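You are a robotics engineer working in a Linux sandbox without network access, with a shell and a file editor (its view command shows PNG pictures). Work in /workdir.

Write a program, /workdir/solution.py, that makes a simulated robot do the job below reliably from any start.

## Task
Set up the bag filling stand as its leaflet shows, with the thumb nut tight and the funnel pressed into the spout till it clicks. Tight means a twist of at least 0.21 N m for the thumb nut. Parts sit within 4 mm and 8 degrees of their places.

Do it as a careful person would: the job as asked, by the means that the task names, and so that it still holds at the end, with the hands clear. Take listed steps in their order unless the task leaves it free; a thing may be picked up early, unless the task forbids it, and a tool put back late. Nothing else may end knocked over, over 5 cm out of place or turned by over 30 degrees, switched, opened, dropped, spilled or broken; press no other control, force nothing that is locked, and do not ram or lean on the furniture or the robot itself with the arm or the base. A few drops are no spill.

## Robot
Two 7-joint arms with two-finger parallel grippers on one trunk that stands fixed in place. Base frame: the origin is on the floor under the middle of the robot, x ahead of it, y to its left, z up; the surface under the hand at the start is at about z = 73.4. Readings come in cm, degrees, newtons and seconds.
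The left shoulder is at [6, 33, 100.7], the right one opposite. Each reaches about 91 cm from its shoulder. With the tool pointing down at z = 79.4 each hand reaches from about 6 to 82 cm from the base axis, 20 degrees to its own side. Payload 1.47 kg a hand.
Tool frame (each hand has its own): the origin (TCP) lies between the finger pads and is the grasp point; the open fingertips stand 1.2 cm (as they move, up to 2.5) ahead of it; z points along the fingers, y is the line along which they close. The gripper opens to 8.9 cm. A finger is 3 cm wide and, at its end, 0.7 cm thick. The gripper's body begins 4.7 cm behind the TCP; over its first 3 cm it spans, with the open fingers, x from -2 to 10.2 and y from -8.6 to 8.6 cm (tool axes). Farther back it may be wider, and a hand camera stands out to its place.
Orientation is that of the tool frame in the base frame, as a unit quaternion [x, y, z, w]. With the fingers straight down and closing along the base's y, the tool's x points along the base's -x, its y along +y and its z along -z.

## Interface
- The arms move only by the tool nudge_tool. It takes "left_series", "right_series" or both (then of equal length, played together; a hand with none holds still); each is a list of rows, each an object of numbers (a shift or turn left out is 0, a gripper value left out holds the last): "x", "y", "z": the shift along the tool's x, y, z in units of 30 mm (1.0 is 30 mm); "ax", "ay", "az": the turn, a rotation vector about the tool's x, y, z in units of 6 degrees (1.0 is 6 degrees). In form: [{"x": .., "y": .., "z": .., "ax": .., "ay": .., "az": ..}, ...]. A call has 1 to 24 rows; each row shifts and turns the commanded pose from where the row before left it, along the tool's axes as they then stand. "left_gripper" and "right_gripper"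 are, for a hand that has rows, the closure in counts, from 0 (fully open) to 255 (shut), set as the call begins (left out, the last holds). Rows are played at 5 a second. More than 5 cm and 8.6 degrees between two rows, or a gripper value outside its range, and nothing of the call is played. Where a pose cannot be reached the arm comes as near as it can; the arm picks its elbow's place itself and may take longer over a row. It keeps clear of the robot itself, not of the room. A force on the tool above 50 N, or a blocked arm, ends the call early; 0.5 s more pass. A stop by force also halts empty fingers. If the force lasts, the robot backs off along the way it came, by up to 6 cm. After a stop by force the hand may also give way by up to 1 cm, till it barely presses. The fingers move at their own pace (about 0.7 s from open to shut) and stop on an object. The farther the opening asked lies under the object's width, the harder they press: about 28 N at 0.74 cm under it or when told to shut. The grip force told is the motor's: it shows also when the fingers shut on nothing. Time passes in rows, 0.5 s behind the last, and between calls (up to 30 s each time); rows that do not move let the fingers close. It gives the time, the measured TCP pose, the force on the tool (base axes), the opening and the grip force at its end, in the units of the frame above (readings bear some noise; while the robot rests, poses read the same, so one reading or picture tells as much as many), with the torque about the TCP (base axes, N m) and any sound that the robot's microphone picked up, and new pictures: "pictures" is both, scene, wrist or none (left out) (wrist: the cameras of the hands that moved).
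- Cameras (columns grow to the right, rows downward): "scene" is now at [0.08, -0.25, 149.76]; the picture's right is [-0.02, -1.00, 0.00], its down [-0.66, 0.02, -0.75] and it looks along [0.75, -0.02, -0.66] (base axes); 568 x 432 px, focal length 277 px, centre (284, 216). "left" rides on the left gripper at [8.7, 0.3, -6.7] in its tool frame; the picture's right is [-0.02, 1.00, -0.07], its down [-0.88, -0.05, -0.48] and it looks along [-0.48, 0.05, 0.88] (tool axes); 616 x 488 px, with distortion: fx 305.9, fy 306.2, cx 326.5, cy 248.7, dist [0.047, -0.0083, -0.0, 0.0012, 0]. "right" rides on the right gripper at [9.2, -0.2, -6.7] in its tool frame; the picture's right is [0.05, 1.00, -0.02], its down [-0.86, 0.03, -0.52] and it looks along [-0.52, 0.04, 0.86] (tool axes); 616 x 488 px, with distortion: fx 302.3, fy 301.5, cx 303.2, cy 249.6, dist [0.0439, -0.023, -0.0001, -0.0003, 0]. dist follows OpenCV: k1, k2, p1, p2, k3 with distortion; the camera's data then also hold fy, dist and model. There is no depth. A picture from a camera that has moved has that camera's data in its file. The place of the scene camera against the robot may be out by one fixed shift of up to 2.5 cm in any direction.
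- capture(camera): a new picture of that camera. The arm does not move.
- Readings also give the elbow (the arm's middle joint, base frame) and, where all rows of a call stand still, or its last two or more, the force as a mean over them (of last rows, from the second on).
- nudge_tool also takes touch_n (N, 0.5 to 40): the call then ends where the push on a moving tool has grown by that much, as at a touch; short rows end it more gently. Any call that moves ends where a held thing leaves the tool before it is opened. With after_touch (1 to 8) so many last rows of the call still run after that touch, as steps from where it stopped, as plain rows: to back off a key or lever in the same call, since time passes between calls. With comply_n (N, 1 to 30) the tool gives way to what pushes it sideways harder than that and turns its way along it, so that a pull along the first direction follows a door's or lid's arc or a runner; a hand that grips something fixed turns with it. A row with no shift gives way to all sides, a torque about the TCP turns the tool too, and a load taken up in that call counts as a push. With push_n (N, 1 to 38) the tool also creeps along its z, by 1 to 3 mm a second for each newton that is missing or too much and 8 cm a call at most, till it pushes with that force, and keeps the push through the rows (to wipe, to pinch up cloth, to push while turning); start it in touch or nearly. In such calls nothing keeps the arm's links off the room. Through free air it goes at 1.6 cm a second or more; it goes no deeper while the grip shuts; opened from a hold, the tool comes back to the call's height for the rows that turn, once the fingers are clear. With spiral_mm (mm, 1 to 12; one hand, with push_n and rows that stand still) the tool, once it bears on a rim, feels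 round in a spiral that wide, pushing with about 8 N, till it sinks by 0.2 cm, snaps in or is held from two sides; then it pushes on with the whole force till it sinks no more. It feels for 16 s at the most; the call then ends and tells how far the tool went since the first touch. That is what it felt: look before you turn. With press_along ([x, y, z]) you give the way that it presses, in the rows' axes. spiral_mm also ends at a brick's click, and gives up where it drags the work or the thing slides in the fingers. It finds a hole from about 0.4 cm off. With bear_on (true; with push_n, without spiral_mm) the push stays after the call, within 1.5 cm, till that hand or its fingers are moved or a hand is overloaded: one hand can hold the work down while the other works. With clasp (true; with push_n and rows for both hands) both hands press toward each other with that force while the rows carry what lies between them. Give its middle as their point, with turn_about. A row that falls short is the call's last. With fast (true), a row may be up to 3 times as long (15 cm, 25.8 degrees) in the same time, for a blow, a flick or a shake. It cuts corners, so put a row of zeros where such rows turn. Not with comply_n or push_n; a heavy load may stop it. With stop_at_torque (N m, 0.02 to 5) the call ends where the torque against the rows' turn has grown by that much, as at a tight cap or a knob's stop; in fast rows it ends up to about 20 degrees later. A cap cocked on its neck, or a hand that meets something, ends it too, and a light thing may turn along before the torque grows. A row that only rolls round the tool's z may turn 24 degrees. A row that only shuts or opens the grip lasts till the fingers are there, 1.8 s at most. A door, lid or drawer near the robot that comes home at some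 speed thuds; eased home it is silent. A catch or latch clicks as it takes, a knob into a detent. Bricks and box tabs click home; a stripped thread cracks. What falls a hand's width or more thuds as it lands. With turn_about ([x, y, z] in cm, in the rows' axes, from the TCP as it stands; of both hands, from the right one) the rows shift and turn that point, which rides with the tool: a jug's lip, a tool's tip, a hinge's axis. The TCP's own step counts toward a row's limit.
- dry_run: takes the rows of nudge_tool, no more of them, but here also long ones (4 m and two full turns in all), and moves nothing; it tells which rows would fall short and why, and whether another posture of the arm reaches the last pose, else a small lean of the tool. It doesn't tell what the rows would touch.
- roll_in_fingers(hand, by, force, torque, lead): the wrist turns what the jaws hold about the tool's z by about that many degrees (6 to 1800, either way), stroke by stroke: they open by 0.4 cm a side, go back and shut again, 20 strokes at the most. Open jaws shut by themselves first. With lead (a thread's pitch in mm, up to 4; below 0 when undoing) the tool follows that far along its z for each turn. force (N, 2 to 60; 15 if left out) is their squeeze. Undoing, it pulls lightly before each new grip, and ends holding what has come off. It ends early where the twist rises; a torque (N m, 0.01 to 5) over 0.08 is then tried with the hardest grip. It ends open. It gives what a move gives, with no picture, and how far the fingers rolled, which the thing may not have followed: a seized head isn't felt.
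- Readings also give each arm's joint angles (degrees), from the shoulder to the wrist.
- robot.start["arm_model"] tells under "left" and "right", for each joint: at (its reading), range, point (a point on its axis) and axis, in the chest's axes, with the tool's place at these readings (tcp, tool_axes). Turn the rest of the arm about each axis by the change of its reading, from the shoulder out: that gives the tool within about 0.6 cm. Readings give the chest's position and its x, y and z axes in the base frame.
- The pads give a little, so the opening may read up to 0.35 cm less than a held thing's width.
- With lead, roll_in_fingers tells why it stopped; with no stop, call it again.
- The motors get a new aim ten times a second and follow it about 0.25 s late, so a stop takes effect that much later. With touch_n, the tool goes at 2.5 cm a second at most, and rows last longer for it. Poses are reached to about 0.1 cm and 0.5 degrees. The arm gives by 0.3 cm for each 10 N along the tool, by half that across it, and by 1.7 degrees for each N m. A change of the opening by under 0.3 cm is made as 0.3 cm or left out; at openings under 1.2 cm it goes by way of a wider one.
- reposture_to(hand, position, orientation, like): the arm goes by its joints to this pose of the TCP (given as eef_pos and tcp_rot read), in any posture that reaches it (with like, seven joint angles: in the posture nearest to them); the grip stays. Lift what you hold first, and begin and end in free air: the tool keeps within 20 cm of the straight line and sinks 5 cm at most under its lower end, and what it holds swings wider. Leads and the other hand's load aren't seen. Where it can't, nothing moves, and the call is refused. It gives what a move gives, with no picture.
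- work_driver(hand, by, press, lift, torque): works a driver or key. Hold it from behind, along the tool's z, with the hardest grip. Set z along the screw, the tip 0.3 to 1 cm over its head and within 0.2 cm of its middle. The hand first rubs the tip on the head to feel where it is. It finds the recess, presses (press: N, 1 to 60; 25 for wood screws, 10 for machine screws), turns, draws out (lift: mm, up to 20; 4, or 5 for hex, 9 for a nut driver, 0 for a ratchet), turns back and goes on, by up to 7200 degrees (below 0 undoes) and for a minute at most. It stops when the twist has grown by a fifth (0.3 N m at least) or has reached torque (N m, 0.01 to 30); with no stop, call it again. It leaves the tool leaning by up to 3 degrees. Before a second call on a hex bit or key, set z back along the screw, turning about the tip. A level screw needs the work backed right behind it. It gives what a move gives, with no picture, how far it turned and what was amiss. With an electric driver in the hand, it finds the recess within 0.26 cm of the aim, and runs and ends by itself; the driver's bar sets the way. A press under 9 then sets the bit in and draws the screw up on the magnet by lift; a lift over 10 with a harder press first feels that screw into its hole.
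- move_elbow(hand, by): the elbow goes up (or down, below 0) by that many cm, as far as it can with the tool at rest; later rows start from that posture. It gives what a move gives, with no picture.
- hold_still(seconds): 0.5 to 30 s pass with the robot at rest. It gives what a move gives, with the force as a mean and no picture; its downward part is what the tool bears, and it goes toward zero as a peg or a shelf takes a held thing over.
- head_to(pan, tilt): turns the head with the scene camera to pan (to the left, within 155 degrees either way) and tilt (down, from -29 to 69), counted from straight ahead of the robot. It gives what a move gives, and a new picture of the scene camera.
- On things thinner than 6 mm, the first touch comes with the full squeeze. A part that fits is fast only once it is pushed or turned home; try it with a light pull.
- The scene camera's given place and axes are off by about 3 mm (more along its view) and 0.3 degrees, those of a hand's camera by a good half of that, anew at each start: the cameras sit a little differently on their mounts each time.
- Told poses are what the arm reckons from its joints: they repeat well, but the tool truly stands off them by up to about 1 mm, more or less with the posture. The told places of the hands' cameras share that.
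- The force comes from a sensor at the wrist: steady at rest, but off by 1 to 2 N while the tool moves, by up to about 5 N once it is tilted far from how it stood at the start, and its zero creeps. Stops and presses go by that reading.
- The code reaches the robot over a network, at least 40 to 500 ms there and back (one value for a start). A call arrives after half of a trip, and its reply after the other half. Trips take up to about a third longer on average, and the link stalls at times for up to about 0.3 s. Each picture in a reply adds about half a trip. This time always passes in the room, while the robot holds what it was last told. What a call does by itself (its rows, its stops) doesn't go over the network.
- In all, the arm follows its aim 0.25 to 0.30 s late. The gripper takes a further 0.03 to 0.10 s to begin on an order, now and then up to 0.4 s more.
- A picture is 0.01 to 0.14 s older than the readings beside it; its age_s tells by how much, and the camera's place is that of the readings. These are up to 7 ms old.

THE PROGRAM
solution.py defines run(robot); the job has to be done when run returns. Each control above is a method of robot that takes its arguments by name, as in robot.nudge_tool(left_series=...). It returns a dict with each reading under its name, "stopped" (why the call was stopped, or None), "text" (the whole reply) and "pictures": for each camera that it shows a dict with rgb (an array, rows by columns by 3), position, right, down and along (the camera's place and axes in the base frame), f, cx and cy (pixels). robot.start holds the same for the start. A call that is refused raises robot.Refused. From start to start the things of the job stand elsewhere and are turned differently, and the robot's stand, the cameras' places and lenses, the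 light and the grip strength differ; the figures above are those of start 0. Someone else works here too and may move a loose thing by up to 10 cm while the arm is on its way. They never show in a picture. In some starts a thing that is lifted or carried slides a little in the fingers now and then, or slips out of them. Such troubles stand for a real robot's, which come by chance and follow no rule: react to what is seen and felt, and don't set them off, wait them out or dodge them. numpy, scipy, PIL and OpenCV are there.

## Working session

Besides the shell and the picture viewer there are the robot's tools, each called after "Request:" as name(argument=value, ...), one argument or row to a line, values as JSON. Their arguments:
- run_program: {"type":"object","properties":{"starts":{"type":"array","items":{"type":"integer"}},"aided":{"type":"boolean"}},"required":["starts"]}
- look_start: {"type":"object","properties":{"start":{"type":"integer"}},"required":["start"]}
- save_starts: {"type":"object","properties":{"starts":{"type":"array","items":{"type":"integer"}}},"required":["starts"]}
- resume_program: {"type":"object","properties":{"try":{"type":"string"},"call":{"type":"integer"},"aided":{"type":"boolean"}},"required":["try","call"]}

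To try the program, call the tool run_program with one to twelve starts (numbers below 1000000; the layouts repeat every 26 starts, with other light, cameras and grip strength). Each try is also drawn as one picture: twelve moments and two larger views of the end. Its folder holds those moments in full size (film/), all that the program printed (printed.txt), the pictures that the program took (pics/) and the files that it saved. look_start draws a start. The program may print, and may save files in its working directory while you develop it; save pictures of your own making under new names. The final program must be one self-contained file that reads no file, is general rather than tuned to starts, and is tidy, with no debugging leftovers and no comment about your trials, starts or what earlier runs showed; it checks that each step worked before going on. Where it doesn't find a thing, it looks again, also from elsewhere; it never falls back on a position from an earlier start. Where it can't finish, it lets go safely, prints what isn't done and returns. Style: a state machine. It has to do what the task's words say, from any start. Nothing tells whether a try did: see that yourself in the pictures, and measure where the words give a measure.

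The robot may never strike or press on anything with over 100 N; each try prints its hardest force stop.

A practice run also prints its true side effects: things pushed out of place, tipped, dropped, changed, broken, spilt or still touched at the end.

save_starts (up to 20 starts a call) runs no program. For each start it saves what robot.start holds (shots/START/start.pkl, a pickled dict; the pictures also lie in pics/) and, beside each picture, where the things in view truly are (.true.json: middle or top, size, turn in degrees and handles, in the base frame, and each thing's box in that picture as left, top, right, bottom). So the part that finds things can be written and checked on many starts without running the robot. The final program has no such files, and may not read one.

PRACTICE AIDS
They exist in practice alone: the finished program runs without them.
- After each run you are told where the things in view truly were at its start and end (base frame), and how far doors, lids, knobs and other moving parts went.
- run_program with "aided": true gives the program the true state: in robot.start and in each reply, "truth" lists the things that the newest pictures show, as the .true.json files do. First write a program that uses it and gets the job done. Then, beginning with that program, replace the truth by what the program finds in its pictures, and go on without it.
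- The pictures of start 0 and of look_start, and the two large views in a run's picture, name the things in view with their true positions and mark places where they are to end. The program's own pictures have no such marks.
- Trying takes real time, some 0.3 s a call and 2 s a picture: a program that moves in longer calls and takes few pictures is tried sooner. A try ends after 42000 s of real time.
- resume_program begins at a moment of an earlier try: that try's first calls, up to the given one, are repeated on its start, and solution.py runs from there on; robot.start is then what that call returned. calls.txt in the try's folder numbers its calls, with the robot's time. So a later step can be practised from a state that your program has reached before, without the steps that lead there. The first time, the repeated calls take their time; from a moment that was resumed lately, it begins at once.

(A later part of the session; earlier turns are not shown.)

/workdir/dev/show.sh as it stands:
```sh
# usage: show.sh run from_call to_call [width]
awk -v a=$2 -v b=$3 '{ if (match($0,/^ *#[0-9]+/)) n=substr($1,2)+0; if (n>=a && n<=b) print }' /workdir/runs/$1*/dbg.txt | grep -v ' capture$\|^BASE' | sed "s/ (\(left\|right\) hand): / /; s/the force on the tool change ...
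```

View /workdir/runs/024_start61/film.png

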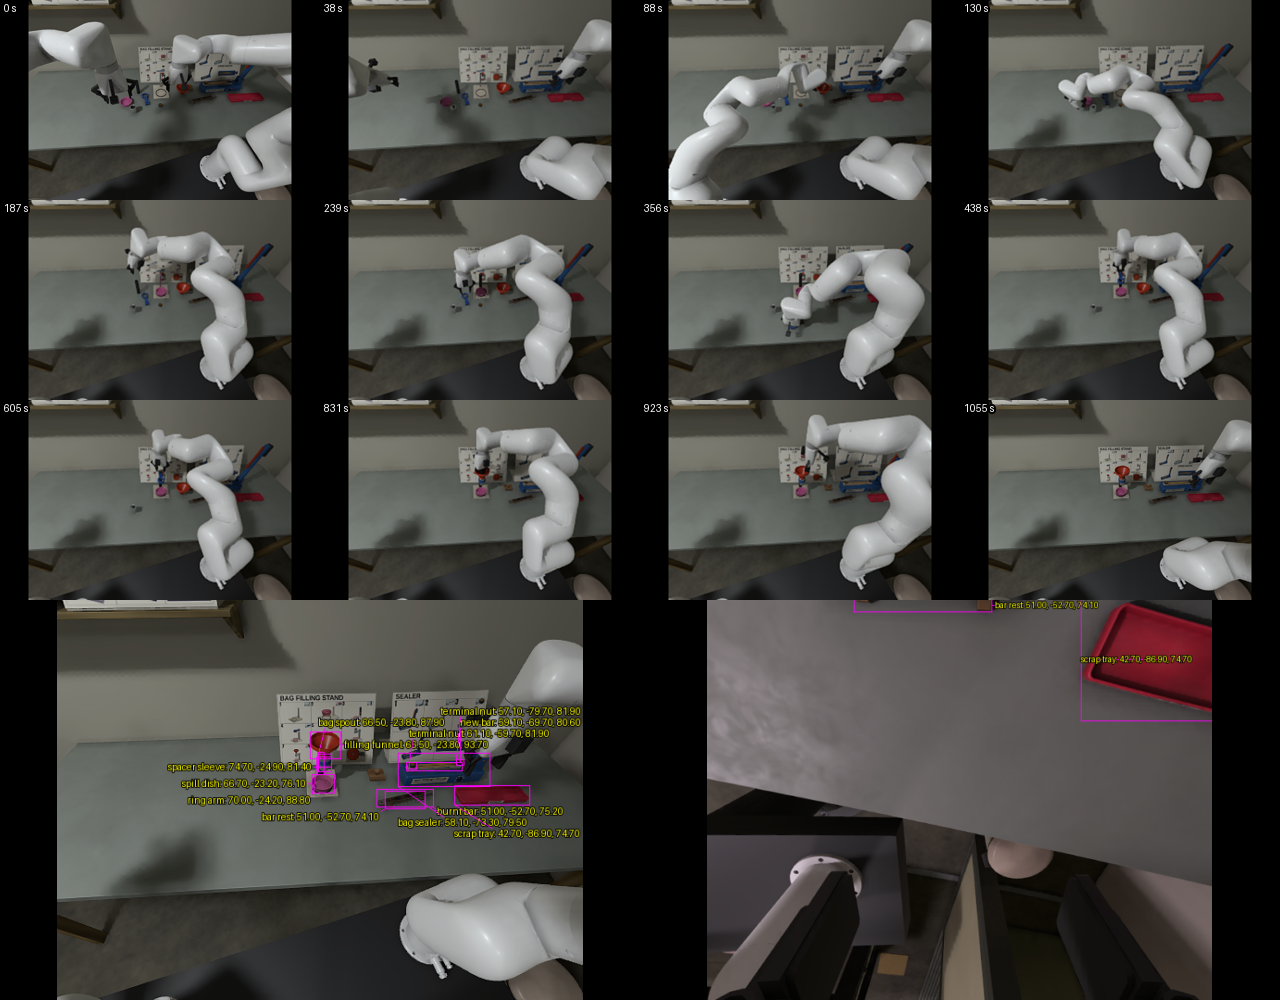

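```bash
cd /workdir && sh dev/show.sh 024_start61 420 462 260 | cut -c1-260 | head -90
```

```text
track True funnel like 0.69 funnel err [ 0.02 -0.    0.13] tilt 59.0/59 0.3s
STATE take call 420 real 1362
#421 t789 play r rows5 {'touch_n': 4} [55.95 -38.42 79.81] F [-0.3 0.0 0.1] T [0.02 -0.02 0.01] w 2.57 0.1 
#422 t790 play r rows1 {} [55.95 -38.48 79.8] F [-0.3 0.3 0.3] T [-0.02 0.01 0.0] w 2.57 0.1 
#423 t791 play r rows1 {g: 255} [55.96 -38.63 79.91] F [-0.14 0.18 1.52] T [-0.06 -0.13 0.02] w 0.53 27.1 
#424 t793 play r rows4 {'touch_n': 8} [55.9 -38.56 82.77] F [-0.3 0.0 -0.5] T [0.03 0.02 0.01] w 0.53 26.9 
STATE carry call 424 real 1369
held 0.66 d [-0.13 -0.    0.07] [-0.64  0.93  2.09] funnel err [-0.06 -0.09  0.06] tilt 59.9/60 0.5s
#426 t799 play r rows15 {} [61.79 -22.85 105.07] F [0.0 -0.1 -0.2] T [0.01 0.04 -0.01] w 0.53 26.5 
STATE align call 426 real 1378
held 0.60 d [0.01 0.   0.02] [0.26 0.01 0.1 ] funnel err [-0.01  0.08  0.06] tilt 0.8/1 0.9s
track_stand True stand base like 0.35 stand base err [-0.06 -0.53  0.06] tilt 0.0/0 yaw -97.0/-103.0 0.2s
#428 t802 play r rows4 {} [61.81 -22.84 101.07] F [0.1 0.1 -0.2] T [-0.01 0.06 -0.01] w 0.53 26.5 
held 0.62 d [0. 0. 0.] [0.06 0.01 0.05] funnel err [0.07 0.06 0.09] tilt 0.6/1 1.0s
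track_stand True stand base like 0.31 stand base err [-0.04 -0.56  0.06] tilt 0.0/0 yaw -96.8/-103.0 0.2s
STATE insert call 429 real 1385
#430 t805 play r rows9 {'touch_n': 4} [61.82 -22.87 99.34] F [-0.8 0.5 1.1] T [-0.06 0.07 -0.01] w 0.53 26.6 {'stopped': '8 the force on the tool passed its limit at 50 N (the readings are from after the' 'stops so far': '1 the hardest at 50 N'}
#431 t806 play r rows1 {g: 197} [61.82 -22.87 99.34] F [-0.03 0.21 0.28] T [-0.03 0.04 -0.01] w 2.01 0.0 {'stops so far': '1 the hardest at 50 N'}
#432 t808 play r rows5 {} [62.06 -21.08 103.94] F [0.3 -0.1 0.2] T [0.01 0.07 -0.04] w 2.01 0.1 {'stops so far': '1 the hardest at 50 N'}
STATE inspect call 432 real 1392
#434 t813 play r rows16 {g: 0} [62.44 -23.8 107.64] F [0.0 0.0 -0.1] T [-0.01 0.04 0.0] w 8.87 0.1 {'stops so far': '1 the hardest at 50 N'}
track_stand True stand base like 0.34 stand base err [-0.02 -0.43  0.06] tilt 0.0/0 yaw -98.6/-103.0 0.4s
seated True funnel like 0.67 funnel err [-0.03 -0.03  0.12] tilt 0.3/0 0.2s offset [-0.1  -0.06  0.22]
>> The funnel is in its place.
STATE choose call 435 real 1398
STATE press_funnel call 435 real 1398
#436 t816 play r rows6 {g: 226} [66.62 -23.68 101.85] F [0.0 0.2 -0.2] T [-0.03 0.01 0.02] w 1.04 0.1 {'stops so far': '1 the hardest at 50 N'}
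#437 t820 play r rows15 {'touch_n': 4} [66.56 -23.71 95.63] F [0.0 -0.3 0.2] T [0.02 0.02 0.02] w 1.0 0.2 {'stopped': '14 TOUCH' 'stops so far': '1 the hardest at 50 N'}
#438 t821 play r rows1 {} [66.59 -23.71 95.61] F [-0.1 -0.2 2.5] T [-0.01 0.04 0.01] w 1.0 0.0 {'stops so far': '1 the hardest at 50 N'}
#439 t822 play r rows1 {} [66.59 -23.73 95.59] F [-0.2 0.4 4.6] T [-0.03 0.05 0.01] w 1.0 0.1 {'stops so far': '1 the hardest at 50 N'}
#440 t823 play r rows1 {} [66.6 -23.72 95.57] F [-0.2 -0.4 6.0] T [-0.04 0.03 0.02] w 1.0 0.1 {'stops so far': '1 the hardest at 50 N'}
#441 t824 play r rows1 {} [66.6 -23.72 95.55] F [-0.4 0.1 8.5] T [-0.01 0.04 0.01] w 1.0 0.1 {'stops so far': '1 the hardest at 50 N'}
#442 t825 play r rows1 {} [66.61 -23.73 95.54] F [-1.2 -0.1 11.1] T [-0.02 0.05 0.01] w 1.0 0.1 {'stops so far': '1 the hardest at 50 N'}
#443 t826 play r rows1 {} [66.63 -23.73 95.52] F [-2.4 -0.2 13.7] T [-0.04 0.08 0.01] w 1.0 0.1 {'stops so far': '1 the hardest at 50 N'}
#444 t827 play r rows1 {} [66.62 -23.74 95.51] F [-1.6 -0.5 16.1] T [-0.04 0.07 0.01] w 1.0 0.1 {'stops so far': '1 the hardest at 50 N'}
#445 t828 play r rows1 {} [66.62 -23.73 95.5] F [-2.0 -0.7 17.5] T [-0.04 0.08 0.01] w 1.0 0.0 {'stops so far': '1 the hardest at 50 N'}
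#446 t829 play r rows1 {} [66.6 -23.74 95.49] F [-1.1 -0.2 19.4] T [-0.03 0.07 0.01] w 1.0 0.0 {'stops so far': '1 the hardest at 50 N'}
#447 t830 play r rows1 {} [66.6 -23.74 95.46] F [-1.6 -0.2 21.5] T [-0.04 0.09 0.0] w 1.0 0.1 {'stops so far': '1 the hardest at 50 N'}
#448 t831 play r rows1 {} [66.57 -23.74 95.39] F [-3.0 -0.8 23.3] T [0.0 0.11 0.01] w 1.0 0.1 {'heard': 'snap' 'stops so far': '1 the hardest at 50 N'}
#449 t833 play r rows4 {} [66.52 -23.74 95.41] F [3.31 0.39 11.51] T [0.02 -0.1 0.01] w 1.0 0.0 {'stops so far': '1 the hardest at 50 N'}
#450 t834 play r rows4 {} [66.5 -23.75 95.42] F [2.77 0.87 7.16] T [0.05 -0.12 0.01] w 0.95 0.1 {'stops so far': '1 the hardest at 50 N'}
#451 t836 play r rows4 {} [66.5 -23.75 95.44] F [2.06 0.49 3.91] T [0.02 -0.09 0.02] w 0.95 0.0 {'stops so far': '1 the hardest at 50 N'}
#452 t838 play r rows4 {} [66.48 -23.75 95.45] F [2.3 0.5 2.52] T [0.02 -0.07 0.03] w 0.95 0.1 {'stops so far': '1 the hardest at 50 N'}
#453 t839 play r rows4 {} [66.48 -23.79 95.46] F [0.95 0.91 1.08] T [0.04 -0.02 0.01] w 1.0 0.1 {'stops so far': '1 the hardest at 50 N'}
#454 t842 play r rows7 {} [66.42 -23.78 101.38] F [-0.1 0.0 -0.3] T [-0.01 0.0 0.02] w 1.04 0.0 {'stops so far': '1 the hardest at 50 N'}
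>> The funnel has clicked into the spout.
STATE choose call 454 real 1447
STATE check_stand call 454 real 1447
#455 t845 play r rows9 {g: 0} [62.92 -24.02 113.42] F [0.2 0.1 0.0] T [-0.03 0.06 -0.01] w 8.87 0.1 {'stops so far': '1 the hardest at 50 N'}
#457 t851 play r rows20 {g: 0} [57.11 -20.22 101.5] F [0.0 0.1 0.0] T [-0.02 0.04 -0.02] w 8.87 0.0 {'stops so far': '1 the hardest at 50 N'}
track_stand True stand base like 0.31 stand base err [-0.11 -0.46  0.06] tilt 0.0/0 yaw -98.3/-103.0 0.2s
seated True funnel like 0.61 funnel err [0.   0.01 0.14] tilt 0.2/0 0.1s offset [-0.05 -0.06  0.14]
seated False spill dish like 0.64 spill dish err [ 0.03 -0.06  0.08] tilt 0.7/0 0.1s offset [ 0.16  0.45 -0.02]
>> Setback: the spill dish is no longer in its place.
STATE recover call 458 real 1456
#459 t852 play r rows1 {g: 0} [57.12 -20.22 101.5] F [0.01 0.07 0.04] T [-0.02 0.05 -0.02] w 8.87 0.1 {'stops so far': '1 the hardest at 50 N'}
#460 t854 play r rows5 {} [55.71 -20.21 106.31] F [-0.2 -0.1 -0.4] T [0.01 -0.02 0.0] w 8.87 0.0 {'stops so far': '1 the hardest at 50 N'}
STATE choose call 460 real 1458
>> Setback: neither hand can take the spill dish as it lies.
STATE recover call 460 real 1460
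#461 t856 play r rows1 {g: 0} [55.72 -20.21 106.28] F [-0.17 -0.08 -0.33] T [0.0 -0.01 0.0] w 8.87 0.1 {'stops so far': '1 the hardest at 50 N'}
#462 t858 play r rows5 {} [54.4 -20.19 111.14] F [0.1 0.0 -0.1] T [-0.02 0.04 -0.01] w 8.87 0.1 {'stops so far': '1 the hardest at 50 N'}
STATE choose call 462 real 1462
STATE search call 462 real 1462
```

```bash
cd /workdir && sed -n 428,432p runs/024_start61/calls.txt | cut -c1-900; grep -n "^BASE" runs/024_start61/dbg.txt | cut -c1-140 | awk '{k=$0; sub(/^[0-9]+:/,"",k); if (k!=p) print; p=k}' | head -60; cat dev/vt.py
```

```text
428 801.5 s nudge_tool
429 801.7 s capture
430 804.8 s nudge_tool
431 806.0 s nudge_tool
432 807.8 s nudge_tool
2:BASE 69.1 -23.7 -103.0
985:BASE 69.1 -23.6 -103.0
import sys, time, glob; sys.path.insert(0,'/workdir/dev')
for f in sorted(glob.glob('/workdir/src/*.py')): exec(compile(open(f).read(),f,'exec'))
from data import *; from mont import mont
np.set_printoptions(precision=2,suppress=True,linewidth=170)
TN={BASE:'filling stand base',FUNNEL:'filling funnel'}
NOQ=np.zeros((0,4,3))
class FakeHand:
    def __init__(s,side,mount): s.side=side; s.mount=mount; s.correction=np.eye(4); s.opening=8.87
    def boxes(s,o=None): return gripper_boxes(s.opening,s.mount[:3,3])
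def views_of(L):
    H={}; V=[]
    for e in L:
        h=H.setdefault(e['side'],FakeHand(e['side'],inv(e['tool'])@camera_pose(e['pic']))); h.opening=e['opening']; h.pose=e['tool']
        v=View(h,e['pic']); v.tag=e['tag']; v.truth=e.get('truth'); V.append(v)
    return H,V
def truth_of(L):
    T={}
    for e in L: T.update(e['truth'])
    b=T[TN[BASE]]; s=(b['size'][2]/17+b['size'][1]/15.7+b['size'][0]/12.4)/3
    table=np.mean([T[TN.get(n,n)]['centre'][2]-T[TN.get(n,n)]['size'][2]/2 for n in PIECES if TN.get(n,n) in T and T[TN.get(n,n)]['tilt']==0])
    return T,s,table
def true_pose(T,p):
    o=T[TN.get(p.name,p.name)]; return shift(o['centre'])@turn(Z*(o['yaw']+{BASE:90,RING_ARM:90,NUT:18}.get(p.name,0)))@shift(-p.shape.middle)
def bgr(v):
    rgb=np.exp(v.tones@np.linalg.inv(LIGHT_RED_YELLOW.T))-0.2
    return (255*np.clip(rgb/2.2,0,1)**0.75).astype(np.uint8)[:,:,::-1].copy()
def overlay(v,shape,pose,size=400,screens=NOQ,pad=8,centre=None,rad=None):
    o=Outline(v,shape,inv(v.pose)@pose,screens,3); uv=o.pixels
    if not len(uv): return np.zeros((size,size,3),np.uint8)
    lo,hi=uv.min(0),uv.max(0); c=(lo+hi)/2; r=(hi-lo).max()/2+pad
    if centre is not None: c=v.pixels(apply(inv(v.pose)@pose,centre)); r=rad
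    k=size/2/r; M=np.array([[k,0,size/2-k*c[0]],[0,k,size/2-k*c[1]]])
    im=cv2.warpAffine(bgr(v),M,(size,size),flags=cv2.INTER_CUBIC)
    for q,s in zip(uv@M[:,:2].T+M[:,2],o.match(0,1.0)[1]): cv2.circle(im,(int(q[0]*8),int(q[1]*8)),8,(0,int(255*s),int(255*(1-s))),-1,cv2.LINE_AA,3)
    return im
def nudge(p): return shift(p[:3])@turn(p[3:6])
def load_job(f):
    job=Job.__new__(Job); link=Link.__new__(Link)
    class U(pickle.Unpickler):
        def persistent_load(s,i): return link if i=='link' else globals()[i[1]]
    job.__dict__.update(U(open(f,'rb')).load()); link.readings=getattr(job,'_readings',{}); return job
import re
def view_at(run,call):
    """the job as last saved before that capture, and the view"""
    d=glob.glob('/workdir/runs/%s'%run)[0]; txt=open(d+'/dbg.txt').read(); caps=[int(x) for x in re.findall(r'#(\d+) capture',txt)]
    f=[x for x in sorted(glob.glob(d+'/pics/*.png')) if '/000_' not in x][caps.index(call)]
    job=load_job([x for x in sorted(glob.glob(d+'/st_*.pkl')) if int(x.split('st_')[-1][:3])<call][-1]); side=f[:-4].split('_')[-1]; h=job.hands[side=='right']
    w=[float(m[1]) for m in re.findall(r'#(\d+) t\d+ \w+ %s .* w ([\d.]+)'%side[0],txt) if int(m[0])<call][-1]; p=load_pic(f); t=camera_pose(p)@inv(h.mount)
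    h.link.readings=dict(h.link.readings,**{side+'_width':w,side+'_eef_pos':t[:3,3],side+'_tcp_rot':Rotation.from_matrix(t[:3,:3]).as_quat()})
    return job,View(h,p)
def full(job,v,names):
    im=bgr(v); w=job.world
    for n in names:
        p=w.parts[n]; o=Outline(v,p.shape,inv(v.pose)@p.pose,w.screens(p,p.pose),3); print(n,'share %.2f len %.0f like %.2f'%(o.share,o.weights.sum(),w.scored(p,p.pose,[v])[0]))
        for q,s in zip(o.pixels,o.match(0,1.0)[1]): cv2.circle(im,(int(q[0]*8),int(q[1]*8)),6,(0,int(255*s),int(255*(1-s))),-1,cv2.LINE_AA,3)
    return im
```

```bash
cd /workdir; for d in runs/02[1-4]_start*; do echo -n "$d: "; grep "track_stand" $d/dbg.txt | tail -1 | sed 's/^ *//' | cut -c1-110 | tr '\n' ' '; grep "seated.*spill dish" $d/dbg.txt | tail -1 | sed 's/.*offset/offset/'; done; cat dev/build.sh; ls dev; cat dev/wrap*.py 2>/dev/null | head -120
```

```text
runs/021_start26: track_stand True stand base like 0.62 stand base err [ 0.04  0.08 -0.18] tilt 0.0/0 yaw -113.3/-114.0 0.3s offset [0.14 0.13 0.05]
runs/021_start27: track_stand True stand base like 0.62 stand base err [-0.02  0.01 -0.08] tilt 0.0/0 yaw -93.6/-94.0 0.3s offset [ 0.09 -0.08  0.04]
runs/021_start29: track_stand True stand base like 0.52 stand base err [-0.06  0.16 -0.12] tilt 0.0/0 yaw -95.4/-95.0 0.3s offset [ 0.01 -0.01  0.13]
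runs/021_start30: track_stand False stand base like 0.00 stand base err [ 0.02 -0.03 -0.05] tilt 0.0/0 yaw -92.9/-93.0 0.0s offset [ 0.02 -0.12  0.03]
runs/021_start31: track_stand True stand base like 0.69 stand base err [-0.09  0.16 -0.1 ] tilt 0.0/0 yaw -99.4/-99.0 0.3s offset [ 0.21 -0.   -0.06]
runs/021_start33: track_stand True stand base like 0.67 stand base err [ 0.03 -0.02 -0.1 ] tilt 0.0/0 yaw -51.8/-51.0 0.3s offset [0.15 0.1  0.05]
runs/021_start34: track_stand True stand base like 0.57 stand base err [-0.05 -0.08 -0.04] tilt 0.0/0 yaw -67.9/-67.0 0.3s offset [ 0.22 -0.08  0.07]
runs/021_start35: track_stand True stand base like 0.50 stand base err [-0.14  0.05 -0.1 ] tilt 0.0/0 yaw -103.0/-103.0 0.3s offset [ 0.11  0.03 -0.04]
runs/021_start36: track_stand True stand base like 0.69 stand base err [-0.02 -0.03 -0.15] tilt 0.0/0 yaw -93.3/-94.0 0.3s offset [0.02 0.05 0.02]
runs/021_start6: track_stand True stand base like 0.46 stand base err [-0.09 -0.05  0.05] tilt 0.0/0 yaw -127.0/-128.0 0.3s offset [ 0.26  0.06 -0.12]
runs/022_start29: track_stand True stand base like 0.61 stand base err [ 0.01  0.1  -0.1 ] tilt 0.0/0 yaw -94.8/-95.0 0.2s offset [ 0.14 -0.05  0.17]
runs/022_start30: track_stand True stand base like 0.57 stand base err [-0.01  0.01 -0.05] tilt 0.0/0 yaw -93.3/-93.0 0.2s offset [ 0.1  -0.05  0.03]
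runs/022_start32: track_stand True stand base like 0.57 stand base err [-0.06  0.02 -0.09] tilt 0.0/0 yaw -127.8/-128.0 0.2s offset [0.14 0.02 0.12]
runs/022_start37: track_stand True stand base like 0.56 stand base at [ 68.41 -13.74  82.47] tilt 0.0 0.2s offset [ 0.07 -0.02 -0.09]
runs/022_start38: track_stand True stand base like 0.61 stand base err [ 0.06 -0.07 -0.03] tilt 0.0/0 yaw -67.2/-67.0 0.2s offset [ 0.08 -0.01  0.1 ]
runs/022_start52: track_stand True stand base like 0.61 stand base err [ 0.   -0.08 -0.08] tilt 0.0/0 yaw -112.4/-113.0 0.3s offset [0.03 0.04 0.07]
runs/022_start53: track_stand True stand base like 0.51 stand base err [-0.09  0.15  0.02] tilt 0.0/0 yaw -93.4/-93.0 0.2s offset [0.1  0.08 0.06]
runs/022_start54: track_stand True stand base like 0.63 stand base err [-0.11 -0.1   0.08] tilt 0.0/0 yaw -52.1/-52.0 0.2s offset [0.06 0.05 0.09]
runs/022_start55: track_stand True stand base like 0.52 stand base err [ 0.05  0.04 -0.03] tilt 0.0/0 yaw -95.3/-95.0 0.2s offset [-0.06 -0.05  0.06]
runs/022_start56: track_stand True stand base like 0.45 stand base err [-0.1  -0.01 -0.09] tilt 0.0/0 yaw -95.0/-95.0 0.2s offset [ 0.15 -0.12  0.02]
runs/023_start38: track_stand True stand base like 0.64 stand base err [ 0.03 -0.05 -0.03] tilt 0.0/0 yaw -58.4/-58.0 0.1s runs/024_start57: track_stand True stand base like 0.37 stand base err [ 0.02 -0.02 -0.09] tilt 0.0/0 yaw -98.4/-98.0 0.2s offset [ 0.09 -0.02 -0.01]
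runs/024_start58: track_stand True stand base like 0.66 stand base err [-0.1   0.02 -0.08] tilt 0.0/0 yaw -127.3/-128.0 0.5s offset [ 0.11 -0.09  0.19]
runs/024_start59: track_stand True stand base like 0.61 stand base err [-0.11 -0.    0.  ] tilt 0.0/0 yaw -51.3/-51.0 0.2s offset [ 0.02  0.09 -0.04]
runs/024_start60: track_stand True stand base like 0.52 stand base err [ 0.02 -0.08 -0.03] tilt 0.0/0 yaw -63.2/-64.0 0.2s offset [ 0.06 -0.03 -0.02]
runs/024_start61: track_stand True stand base like 0.31 stand base err [-0.11 -0.46  0.06] tilt 0.0/0 yaw -98.3/-103.0 0.2s offset [ 0.16  0.45 -0.02]
runs/024_start62: track_stand True stand base like 0.60 stand base err [-0.05 -0.08 -0.09] tilt 0.0/0 yaw -100.9/-101.0 0.4s offset [-0.09  0.15  0.15]
cd /workdir; cat src/*.py > /tmp/final.py
if [ "$1" = final ]; then cp /tmp/final.py solution.py; else
(cat /tmp/final.py dev/wrap.py; python3 -c "
import re; s=open('src/i_job.py').read(); print('STATES=',sorted(set(re.findall(r'self\.(\w+)\b(?![(.\w])',s))&set(re.findall(r'def (\w+)\(self\)',s))|{'survey'}))") > solution.py; fi
python3 -c "import solution" && tail -1 solution.py; rm -rf __pycache__; python3 -m pyflakes /tmp/final.py 2>/dev/null
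__pycache__
basemove.py
build.sh
cal.pkl
cfg.py
cfg0.py
collect.py
data.py
ed.py
exp1.py
exp2.py
exp3.py
fake.py
fk.sh
geo.py
held.pkl
ins.sh
lib0.py
m.png
m2.png
mont.py
shapefit.py
show.sh
slides.py
sum.sh
t_ba.py
t_cal.py
t_col.py
t_dims.py
t_find.py
t_held.py
t_hue.py
t_ring.py
t_search.py
t_st.py
t_world.py
t_zoom.py
vt.py
wrap.py

# ---- development wrapper
import pickle, time, os, sys, traceback, glob
np.set_printoptions(precision=2,suppress=True,linewidth=200)
TN={BASE:'filling stand base',FUNNEL:'filling funnel'}
_T0=time.time(); _LIMIT=[1500]; _T={}; _N=[0]; _L=[None]
def dbg(*a):
    if _L[0] is None: _L[0]=open('dbg.txt','w')
    _print(*a,file=_L[0],flush=True)
_print=print
def print(*a): _print(*a); dbg('>>',*a)
_call=Link.call
def call(self,control,**a):
    if time.time()-_T0>_LIMIT[0]: raise RuntimeError('watchdog')
    rep=_call(self,control,**a); _N[0]+=1
    for o in rep.get('truth') or []: _T[o['name']]=dict(o,n=_N[0])
    if _T.get(TN[BASE],{}).get('n')==_N[0]: dbg('BASE',*_T[TN[BASE]]['centre'][:2],_T[TN[BASE]]['yaw'])
    ex={k:(v[15:110] if k=='stopped' else v) for k,v in rep.items() if v is not None and not k.startswith(('left_','right_','chest','head','stopped in')) and 'joints allow' not in k and k not in('text','truth','pictures','t')}
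    if control!='capture':
        s='left' if 'left_series' in a or a.get('hand')=='left' else 'right'; r=self.readings
        dbg('    #%d t%.0f %s %s rows%d'%(_N[0],r['t'],sys._getframe(2).f_code.co_name,s[0],len(a.get(s+'_series',[]))),{k:v for k,v in a.items() if 'series' not in k and k!='press_along'},r[s+'_eef_pos'],'F',r.get(s+'_mean force') or r[s+'_ft_force'],'T',r[s+'_wrist_torque'],'w',r[s+'_width'],r[s+'_grip_force'],ex or '',*(['q',np.int32(r[s+'_joint angles'])] if sys._getframe(2).f_code.co_name=='travel' else []))
    else: dbg('    #%d capture'%_N[0])
    return rep
Link.call=call
def err(p,pose=None):
    o=_T.get(TN.get(p.name,p.name)); pose=p.pose if pose is None else pose
    if pose is None: return ''
    if not o or o['n']<_N[0]: return '%s at %s tilt %.1f'%(p.name,apply(pose,p.shape.middle),angle_between(pose[:3,2],Z))
    return '%s err %s tilt %.1f/%s'%(p.name,apply(pose,p.shape.middle)-o['centre'],angle_between(pose[:3,2],Z),o['tilt'])+('' if p.round else ' yaw %.1f/%s'%(wrap(heading(pose[:3,0])-90),o['yaw']))
_fh=fit_held
def fit_held(part,grip,views,scr):
    t=time.time(); sc,g=_fh(part,grip,views,scr); d=g@inv(grip); dbg('  held %.2f'%sc,'d',apply(d,1.7*Z)-1.7*Z,turn_vector(d),err(part,views.hand.pose@g),'%.1fs'%(time.time()-t)); return sc,g
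def _wrapw(name):
    f=getattr(World,name)
    def g(self,*a,**k):
        t=time.time(); r=f(self,*a,**k); p=a[0] if isinstance(a[0],Part) else self.parts[NUT if 'nut' in name else BASE]; V=a[1] if isinstance(a[0],Part) or name=='calibrate' else a[0]
        dbg('  '+name,r,p.name,'like %.2f'%(self.scored(p,p.pose,V)[0] if p.pose is not None else 0),err(p),'%.1fs'%(time.time()-t),*(['scale %.3f table %.2f'%(self.scale,self.table)] if name=='calibrate' else ['offset',p.pose[:3,3]-self.seat(p)[:3,3]] if name=='seated' else ['gap %.2f'%self.nut_gap()] if name=='track_nut' else [])); return r
    setattr(World,name,g)
for _n in('locate','track','track_stand','track_nut','calibrate','seated','locate_base'):
    if hasattr(World,_n): _wrapw(_n)
_pt=plan_transfer
def plan_transfer(*a):
    t=time.time(); p=_pt(*a); p.hand and dbg('  plan',a[2].name,'%.1f'%p.cost,p.hand.side,'pitch %.0f'%angle_between(p.hold.pose[:3,2],-Z),'yaw/lean',*yaw_and_lean(p.take),'staged' if p.target is not None else '','%.1fs'%(time.time()-t)); return p
class _P(pickle.Pickler):
    def persistent_id(s,o): return 'link' if isinstance(o,Link) else ('c',o.__name__) if isinstance(o,type) and globals().get(o.__name__) is o else None
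def run(robot):
    global _T0
    _T0=t0=time.time(); job=Job(robot); state=job.survey; cfg={}
    exec(open('/workdir/dev/cfg.py').read(),globals(),cfg); _LIMIT[0]=cfg.get('LIMIT',1500)
    if robot.start['t']>1:
        class U(pickle.Unpickler):
            def persistent_load(s,i): return job.link if i=='link' else globals()[i[1]]
        f=glob.glob('/workdir/runs/%s/st_%03d_*.pkl'%cfg['RESUME'][:2]); f=[x for x in f if cfg['RESUME'][2] in x][0]
        job.__dict__.update(U(open(f,'rb')).load()); state=getattr(job,cfg['RESUME'][2]); _N[0]=cfg['RESUME'][1]+_N[0]
    if cfg.get('DROP'):
        todo=list(cfg['DROP']); rnd=np.random.default_rng(); _play=Hand.play
        def play(h,poses,opening=None,**o):
            if h.part and h.part.name in todo and sys._getframe(2).f_code.co_name=='carry':
                todo.remove(h.part.name); k=max(1,len(poses)-int(rnd.integers(0,5))); dbg('FORCED DROP',h.part.name,k,len(poses))
                _play(h,poses[:k]); return _play(h,[h.pose,shift(rnd.normal(size=3)*[.5,.5,0])@h.pose],h.opening+1.5)
            return _play(h,poses,opening,**o)
        Hand.play=play
    def traced(f):
        def g():
            dbg('STATE',f.__name__,'call',_N[0],'real %.0f'%(time.time()-t0))
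            if f.__name__ in cfg['SAVE']: _P(open('st_%03d_%s.pkl'%(_N[0],f.__name__),'wb')).dump(dict({k:v for k,v in job.__dict__.items() if not callable(v)},_readings={k:v for k,v in job.link.readings.items() if k!='pictures'}))
            if 'HOOK' in cfg and cfg['HOOK'](job,f.__name__): return None
            return f()
        return g
    first=state.__name__
    for n in STATES: setattr(job,n,traced(getattr(job,n)))
    try: job.run(getattr(job,first))
    except Exception: dbg(traceback.format_exc()); raise
```

```bash
cd /workdir && grep -n "track_stand\|seated\|^>>\|  >>" runs/024_start61/dbg.txt | sed 's/ *track_stand True stand base//; s/stand base err//' | cut -c1-130 | head -90
```

```text
90:>> The stand base is found.
120:>> Setback: the spill dish has slipped out of the fingers.
171: like 0.54  [0.03 0.04 0.06] tilt 0.0/0 yaw -102.4/-103.0 0.1s
177: like 0.52  [ 0.01 -0.01  0.06] tilt 0.0/0 yaw -102.0/-103.0 0.0s
194: like 0.61  [0.02 0.03 0.06] tilt 0.0/0 yaw -102.9/-103.0 0.1s
195:  seated True spill dish like 0.71 spill dish err [-0.02 -0.04  0.09] tilt 0.2/0 0.1s offset [-0.07 -0.11 -0.  ]
196:>> The spill dish is in its place.
227: like 0.69  [0.03 0.06 0.06] tilt 0.0/0 yaw -102.8/-103.0 0.1s
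233: like 0.73  [-0.01  0.07  0.06] tilt 0.0/0 yaw -102.9/-103.0 0.1s
242: like 0.46  [0.01 0.04 0.06] tilt 0.0/0 yaw -103.0/-103.0 0.1s
266: like 0.64  [0.03 0.02 0.06] tilt 0.0/0 yaw -102.9/-103.0 0.2s
267:  seated True spacer sleeve like 0.78 spacer sleeve err [-0.04  0.01  0.14] tilt 0.1/0 0.1s offset [ 0.04 -0.04  0.03]
268:>> The spacer sleeve is in its place.
343:>> Setback: the ring arm has slipped out of the fingers.
356: like 0.64  [0.11 0.08 0.06] tilt 0.0/0 yaw -103.0/-103.0 0.1s
357:  seated False ring arm like 0.03 ring arm err [12.55  4.41 12.93] tilt 3.1/18 yaw -109.8/120.0 0.1s offset [ 0.02 -0.25  0.57
358:>> Setback: the ring arm is not in its place.
451: like 0.54  [0.1  0.08 0.06] tilt 0.0/0 yaw -103.4/-103.0 0.1s
461: like 0.51  [0.08 0.05 0.06] tilt 0.0/0 yaw -103.2/-103.0 0.1s
468: like 0.50  [ 0.04 -0.01  0.06] tilt 0.0/0 yaw -102.4/-103.0 0.1s
490: like 0.63  [0.11 0.09 0.06] tilt 0.0/0 yaw -103.2/-103.0 0.1s
491:  seated True ring arm like 0.65 ring arm err [0.04 0.05 0.12] tilt 5.5/6 yaw -103.1/-103.0 0.1s offset [-0.03 -0.01  0.18]
492:>> The ring arm is in its place.
525: like 0.61  [0.08 0.09 0.06] tilt 0.0/0 yaw -103.1/-103.0 0.1s
531: like 0.54  [0.1  0.06 0.06] tilt 0.0/0 yaw -103.2/-103.0 0.1s
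538: like 0.53  [0.12 0.08 0.06] tilt 0.0/0 yaw -103.2/-103.0 0.1s
562: like 0.66  [0.11 0.09 0.06] tilt 0.0/0 yaw -103.0/-103.0 0.2s
563:  seated True thumb nut like 0.79 thumb nut err [-0.06 -0.03  0.16] tilt 0.9/0 0.1s offset [-0.09 -0.06 -0.05]
564:>> The thumb nut is in its place.
572: like 0.56  [0.12 0.08 0.06] tilt 0.0/0 yaw -103.0/-103.0 0.1s
589: like 0.58  [0.12 0.09 0.06] tilt 0.0/0 yaw -102.7/-103.0 0.1s
608: like 0.58  [0.12 0.06 0.06] tilt 0.0/0 yaw -102.9/-103.0 0.1s
623: like 0.57  [0.15 0.07 0.06] tilt 0.0/0 yaw -102.9/-103.0 0.1s
640: like 0.55  [0.13 0.07 0.06] tilt 0.0/0 yaw -103.0/-103.0 0.1s
657: like 0.57  [0.12 0.08 0.06] tilt 0.0/0 yaw -103.1/-103.0 0.1s
674: like 0.55  [0.13 0.08 0.06] tilt 0.0/0 yaw -103.0/-103.0 0.1s
689: like 0.57  [0.13 0.06 0.06] tilt 0.0/0 yaw -103.2/-103.0 0.1s
704: like 0.56  [0.12 0.06 0.06] tilt 0.0/0 yaw -103.1/-103.0 0.1s
719: like 0.55  [0.14 0.08 0.06] tilt 0.0/0 yaw -103.0/-103.0 0.1s
736: like 0.57  [0.13 0.07 0.06] tilt 0.0/0 yaw -103.1/-103.0 0.1s
757: like 0.55  [0.13 0.05 0.06] tilt 0.0/0 yaw -103.1/-103.0 0.1s
774: like 0.56  [0.13 0.07 0.06] tilt 0.0/0 yaw -103.1/-103.0 0.1s
789: like 0.57  [0.1  0.05 0.06] tilt 0.0/0 yaw -103.1/-103.0 0.1s
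808: like 0.55  [0.12 0.05 0.06] tilt 0.0/0 yaw -103.1/-103.0 0.1s
823: like 0.62  [0.12 0.02 0.06] tilt 0.0/0 yaw -102.8/-103.0 0.1s
838: like 0.60  [ 0.13 -0.01  0.06] tilt 0.0/0 yaw -102.9/-103.0 0.1s
853: like 0.60  [0.12 0.02 0.06] tilt 0.0/0 yaw -103.0/-103.0 0.1s
870: like 0.59  [0.12 0.01 0.06] tilt 0.0/0 yaw -103.0/-103.0 0.1s
887: like 0.47  [ 0.06 -0.13  0.06] tilt 0.0/0 yaw -101.3/-103.0 0.1s
904: like 0.43  [ 0.06 -0.21  0.06] tilt 0.0/0 yaw -100.9/-103.0 0.1s
953: like 0.68  [0.08 0.01 0.06] tilt 0.0/0 yaw -103.1/-103.0 0.2s
954:  seated True ring arm like 0.71 ring arm err [-0.05  0.04  0.06] tilt 0.8/0 yaw -103.2/-103.0 0.1s offset [-0.04 -0.06 -0.03]
955: like 0.69  [0.09 0.03 0.06] tilt 0.0/0 yaw -103.1/-103.0 0.2s
957:>> The thumb nut is tight at 0.33 N m.
987:>> Setback: the bag spout has slipped out of the fingers.
1000: like 0.65  [0.05 0.07 0.06] tilt 0.0/0 yaw -103.5/-103.0 0.2s
1001:  seated False bag spout like 0.34 bag spout err [0.18 0.33 0.1 ] tilt 1.2/0 0.0s offset [ 0.01 -0.54 -0.02]
1002:>> Setback: the bag spout is not in its place.
1040: like 0.54  [-0.   -0.18  0.06] tilt 0.0/0 yaw -101.3/-103.0 0.1s
1048: like 0.33  [-0.05 -0.57  0.06] tilt 0.0/0 yaw -97.3/-103.0 0.1s
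1054: like 0.31  [-0.07 -0.58  0.06] tilt 0.0/0 yaw -97.2/-103.0 0.1s
1069: like 0.32  [-0.07 -0.57  0.06] tilt 0.0/0 yaw -97.1/-103.0 0.4s
1070:  seated True bag spout like 0.75 bag spout err [-0.01  0.01  0.1 ] tilt 0.5/0 0.1s offset [-0.01  0.09 -0.02]
1071:>> The bag spout is in its place.
1101:>> Setback: the funnel has slipped out of the fingers.
1156: like 0.35  [-0.06 -0.53  0.06] tilt 0.0/0 yaw -97.0/-103.0 0.2s
1162: like 0.31  [-0.04 -0.56  0.06] tilt 0.0/0 yaw -96.8/-103.0 0.2s
1177: like 0.34  [-0.02 -0.43  0.06] tilt 0.0/0 yaw -98.6/-103.0 0.4s
1178:  seated True funnel like 0.67 funnel err [-0.03 -0.03  0.12] tilt 0.3/0 0.2s offset [-0.1  -0.06  0.22]
1179:>> The funnel is in its place.
1220:>> The funnel has clicked into the spout.
1231: like 0.31  [-0.11 -0.46  0.06] tilt 0.0/0 yaw -98.3/-103.0 0.2s
1232:  seated True funnel like 0.61 funnel err [0.   0.01 0.14] tilt 0.2/0 0.1s offset [-0.05 -0.06  0.14]
1233:  seated False spill dish like 0.64 spill dish err [ 0.03 -0.06  0.08] tilt 0.7/0 0.1s offset [ 0.16  0.45 -0.02]
1234:>> Setback: the spill dish is no longer in its place.
1241:>> Setback: neither hand can take the spill dish as it lies.
1263:>> Setback: neither hand can take the spill dish as it lies.
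1285:>> Setback: neither hand can take the spill dish as it lies.
1331:>> Setback: neither hand can take the spill dish as it lies.
1353:>> Setback: neither hand can take the spill dish as it lies.
1399:>> Setback: neither hand can take the spill dish as it lies.
1423:>> Setback: neither hand can take the spill dish as it lies.
1450:>> Setback: the right hand has no free way.
1456:>> Not done: the spill dish is not in its place.
```

```bash
cd /workdir && sh dev/show.sh 024_start61 338 394 200 | cut -c1-200 | head -100
```

```text
#338 t643 play r rows1 {} [74.68 -25.08 92.9] F [-0.2 0.2 -0.2] T [-0.01 -0.01 0.0] w 5.0 0.0 
#339 t644 play r rows1 {g: 255} [74.6 -25.07 92.85] F [-2.03 0.23 0.22] T [-0.01 0.0 0.01] w 2.96 27.8 
STATE turn_nut call 339 real 1185
#340 t647 play r rows23 {'stop_at_torque': 0.15 'fast': False} [74.56 -25.03 92.84] F [0.4 0.2 -0.3] T [0.1 -0.12 -0.14] w 2.96 28.1 {'stopped': '8 the torque grew by the amount asked'}
STATE tighten_nut call 340 real 1190
#341 t648 play r rows3 {} [74.56 -25.03 92.84] F [-2.37 -0.07 2.95] T [-0.04 0.01 0.14] w 2.96 27.8 
#342 t650 play r rows3 {} [74.55 -25.02 92.84] F [-2.97 -0.03 5.33] T [-0.11 0.07 0.15] w 2.96 28.4 
#343 t651 play r rows3 {} [74.54 -25.02 92.84] F [-1.72 -0.44 6.34] T [-0.06 0.05 0.18] w 2.96 28.1 
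#344 t653 play r rows3 {} [74.54 -25.01 92.83] F [-1.92 0.51 6.85] T [0.01 -0.05 0.13] w 2.96 28.1 
#345 t654 play r rows3 {} [74.52 -25.01 92.83] F [1.69 0.44 6.23] T [0.11 -0.08 0.2] w 2.96 28.1 
#346 t655 play r rows3 {} [74.54 -24.99 92.82] F [-2.14 -0.58 8.31] T [-0.09 0.04 0.3] w 2.96 27.9 
#347 t657 play r rows3 {} [74.52 -24.99 92.82] F [1.32 0.56 6.02] T [-0.17 -0.08 0.37] w 2.99 27.9 
#348 t658 play r rows3 {} [74.52 -24.98 92.81] F [-2.19 -0.04 7.68] T [-0.19 -0.04 0.32] w 2.99 27.8 
#349 t660 play r rows4 {} [74.52 -24.98 92.81] F [2.46 0.57 3.88] T [-0.09 -0.09 0.18] w 2.99 27.7 
#350 t662 play r rows4 {} [74.52 -24.98 92.81] F [1.27 0.96 2.47] T [0.02 -0.08 0.12] w 2.99 27.9 
#351 t663 play r rows4 {} [74.53 -24.98 92.81] F [1.78 0.08 2.27] T [0.03 -0.1 0.1] w 2.99 27.8 
#352 t665 play r rows4 {} [74.54 -24.99 92.81] F [0.12 0.12 2.19] T [0.13 -0.07 0.02] w 2.99 28.1 
#353 t666 play r rows4 {} [74.54 -24.99 92.81] F [0.63 0.11 0.8] T [0.23 0.01 0.07] w 2.99 28.3 
#354 t668 play r rows1 {g: 126} [74.54 -24.98 92.8] F [-0.19 0.18 -0.12] T [-0.04 -0.03 -0.02] w 4.52 0.1 
#355 t669 play r rows5 {} [73.68 -25.32 97.73] F [-0.2 0.3 -0.3] T [-0.04 0.0 -0.02] w 4.52 0.1 
STATE check_nut call 355 real 1227
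#357 t673 play r rows11 {g: 0} [66.29 -24.7 102.44] F [-0.3 0.3 0.3] T [-0.07 0.01 -0.04] w 8.87 0.1 
track_stand True stand base like 0.68 stand base err [0.08 0.01 0.06] tilt 0.0/0 yaw -103.1/-103.0 0.2s
seated True ring arm like 0.71 ring arm err [-0.05  0.04  0.06] tilt 0.8/0 yaw -103.2/-103.0 0.1s offset [-0.04 -0.06 -0.03]
track_stand True stand base like 0.69 stand base err [0.09 0.03 0.06] tilt 0.0/0 yaw -103.1/-103.0 0.2s
track_nut True thumb nut like 0.77 thumb nut err [-0.03  0.05  0.19] tilt 0.0/0 0.2s gap 0.17
>> The thumb nut is tight at 0.33 N m.
STATE choose call 358 real 1232
plan bag spout 2.3 right pitch 0 yaw/lean 29.921741342146372 [ 0. -0.  0.]  0.2s
STATE approach call 358 real 1233
#359 t678 play r rows11 {g: 63} [54.63 1.29 93.01] F [-0.2 0.2 -0.1] T [-0.03 -0.03 0.0] w 6.68 0.1 
track True bag spout like 0.64 bag spout err [0.05 0.04 0.09] tilt 0.0/0 0.0s
#361 t680 play r rows4 {g: 63} [54.69 1.16 86.15] F [-0.4 0.5 -0.2] T [-0.08 -0.04 0.01] w 6.68 0.1 
track True bag spout like 0.62 bag spout err [ 0.06 -0.01  0.09] tilt 0.0/0 0.0s
STATE take call 362 real 1238
#363 t683 play r rows6 {'touch_n': 4} [54.59 1.18 81.03] F [-0.4 0.0 0.0] T [0.01 -0.05 0.01] w 6.68 0.1 
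#364 t685 play r rows1 {g: 255} [54.6 1.17 81.06] F [-0.38 0.06 0.06] T [-0.01 -0.04 0.01] w 4.61 27.8 
#365 t687 play r rows4 {'touch_n': 8} [54.65 1.21 84.09] F [-0.3 0.1 -0.9] T [-0.02 -0.03 0.0] w 4.61 27.4 
STATE carry call 365 real 1244
held 0.57 d [-0.03  0.    0.01] [-0.14 -0.16 -0.04] bag spout err [ 0.05 -0.02  0.08] tilt 0.4/0 0.3s
FORCED DROP bag spout 11 11
#367 t691 play r rows11 {} [66.91 -23.13 101.82] F [-0.2 0.1 -0.9] T [-0.02 -0.01 0.0] w 4.61 27.6 
#368 t692 play r rows2 {g: 79} [66.96 -22.66 101.84] F [-0.2 0.0 -0.1] T [0.01 -0.02 0.0] w 6.15 0.2 
>> Setback: the bag spout has slipped out of the fingers.
STATE recover call 368 real 1252
#369 t694 play r rows1 {g: 35} [66.96 -22.67 101.83] F [-0.1 0.01 -0.17] T [0.0 -0.01 0.0] w 7.63 0.0 
#370 t696 play r rows6 {} [66.97 -22.62 106.79] F [-0.4 0.0 -0.1] T [0.0 -0.04 0.02] w 7.63 0.0 
STATE inspect call 370 real 1254
#372 t700 play r rows12 {g: 0} [62.56 -23.47 101.44] F [-0.2 0.2 0.0] T [-0.03 0.0 -0.02] w 8.84 0.1 
track_stand True stand base like 0.65 stand base err [0.05 0.07 0.06] tilt 0.0/0 yaw -103.5/-103.0 0.2s
seated False bag spout like 0.34 bag spout err [0.18 0.33 0.1 ] tilt 1.2/0 0.0s offset [ 0.01 -0.54 -0.02]
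>> Setback: the bag spout is not in its place.
STATE recover call 373 real 1258
#374 t702 play r rows1 {g: 0} [62.58 -23.47 101.44] F [-0.3 0.26 0.0] T [-0.05 0.0 -0.03] w 8.84 0.0 
#375 t704 play r rows6 {} [61.26 -23.45 106.3] F [-0.3 0.1 -0.3] T [-0.03 0.0 -0.02] w 8.84 0.1 
STATE choose call 375 real 1260
plan bag spout 4.4 right pitch 10 yaw/lean 61.94085674522582 [ 8.34 -5.75  0.  ]  0.8s
STATE approach call 375 real 1261
#376 t707 play r rows6 {g: 63} [66.07 -24.36 104.25] F [-0.3 0.0 -0.1] T [0.01 -0.02 0.0] w 6.77 0.0 
track True bag spout like 0.70 bag spout err [ 0.04 -0.07  0.13] tilt 1.2/0 0.0s
#378 t709 play r rows4 {g: 63} [66.15 -24.7 97.39] F [-0.2 0.2 -0.1] T [-0.02 -0.02 0.0] w 6.77 0.0 
track True bag spout like 0.72 bag spout err [ 0.03 -0.09  0.1 ] tilt 1.0/0 0.1s
STATE take call 379 real 1266
#380 t713 play r rows6 {'touch_n': 4} [66.49 -23.91 92.4] F [-0.4 0.2 -0.2] T [-0.01 -0.05 0.0] w 6.77 0.0 
#381 t714 play r rows1 {} [66.55 -24.08 92.43] F [-0.4 0.2 0.0] T [-0.02 -0.05 0.0] w 6.77 0.0 
#382 t716 play r rows1 {g: 255} [66.55 -24.04 92.45] F [-0.49 0.12 0.07] T [0.01 -0.03 0.0] w 4.64 27.5 
#383 t718 play r rows4 {'touch_n': 8} [66.54 -24.08 95.52] F [-0.2 0.2 -0.9] T [-0.02 0.0 0.0] w 4.64 28.1 
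STATE carry call 383 real 1273
held 0.66 d [0.   0.   0.05] [ 0.2  -0.6   0.03] bag spout err [-0.07 -0.07  0.05] tilt 1.6/0 0.2s
#385 t721 play r rows8 {} [66.71 -22.97 102.13] F [-0.2 0.1 -0.6] T [-0.02 -0.01 -0.01] w 4.64 27.9 
STATE align call 385 real 1278
held 0.62 d [ 0.03  0.   -0.01] [-0.12  1.51 -0.  ] bag spout err [ 0.01 -0.02  0.17] tilt 1.4/2 0.2s
track_stand True stand base like 0.54 stand base err [-0.   -0.18  0.06] tilt 0.0/0 yaw -101.3/-103.0 0.1s
#387 t724 play r rows5 {} [66.52 -23.35 98.01] F [-0.1 0.1 -0.5] T [-0.01 0.02 0.01] w 4.64 27.0 
#388 t724 play r rows1 {} [66.64 -23.36 98.15] F [-0.1 0.1 -0.8] T [-0.02 0.03 0.01] w 4.64 27.6 
held 0.62 d [-0.    0.    0.01] [0.11 0.26 0.02] bag spout err [-0.01 -0.03  0.08] tilt 0.5/0 0.2s
track_stand True stand base like 0.33 stand base err [-0.05 -0.57  0.06] tilt 0.0/0 yaw -97.3/-103.0 0.1s
#390 t726 play r rows1 {} [66.47 -23.85 98.08] F [-0.1 0.3 -0.6] T [-0.04 -0.01 -0.01] w 4.64 27.6 
held 0.63 d [-0.01  0.    0.01] [-0.1  -0.13 -0.  ] bag spout err [-0.04  0.02  0.01] tilt 1.0/1 0.2s
track_stand True stand base like 0.31 stand base err [-0.07 -0.58  0.06] tilt 0.0/0 yaw -97.2/-103.0 0.1s
STATE insert call 391 real 1286
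#392 t732 play r rows20 {'touch_n': 4} [66.55 -23.89 92.54] F [-0.9 0.3 0.2] T [0.0 0.0 0.0] w 4.64 27.9 {'stopped': '20 TOUCH'}
#393 t733 play r rows1 {g: 78} [66.67 -23.93 92.52] F [-0.41 0.12 0.18] T [-0.03 0.0 0.0] w 6.15 0.1 
#394 t735 play r rows5 {} [65.98 -24.32 97.52] F [-0.2 0.1 -0.2] T [0.0 -0.01 -0.01] w 6.15 0.0 
STATE inspect call 394 real 1297
```

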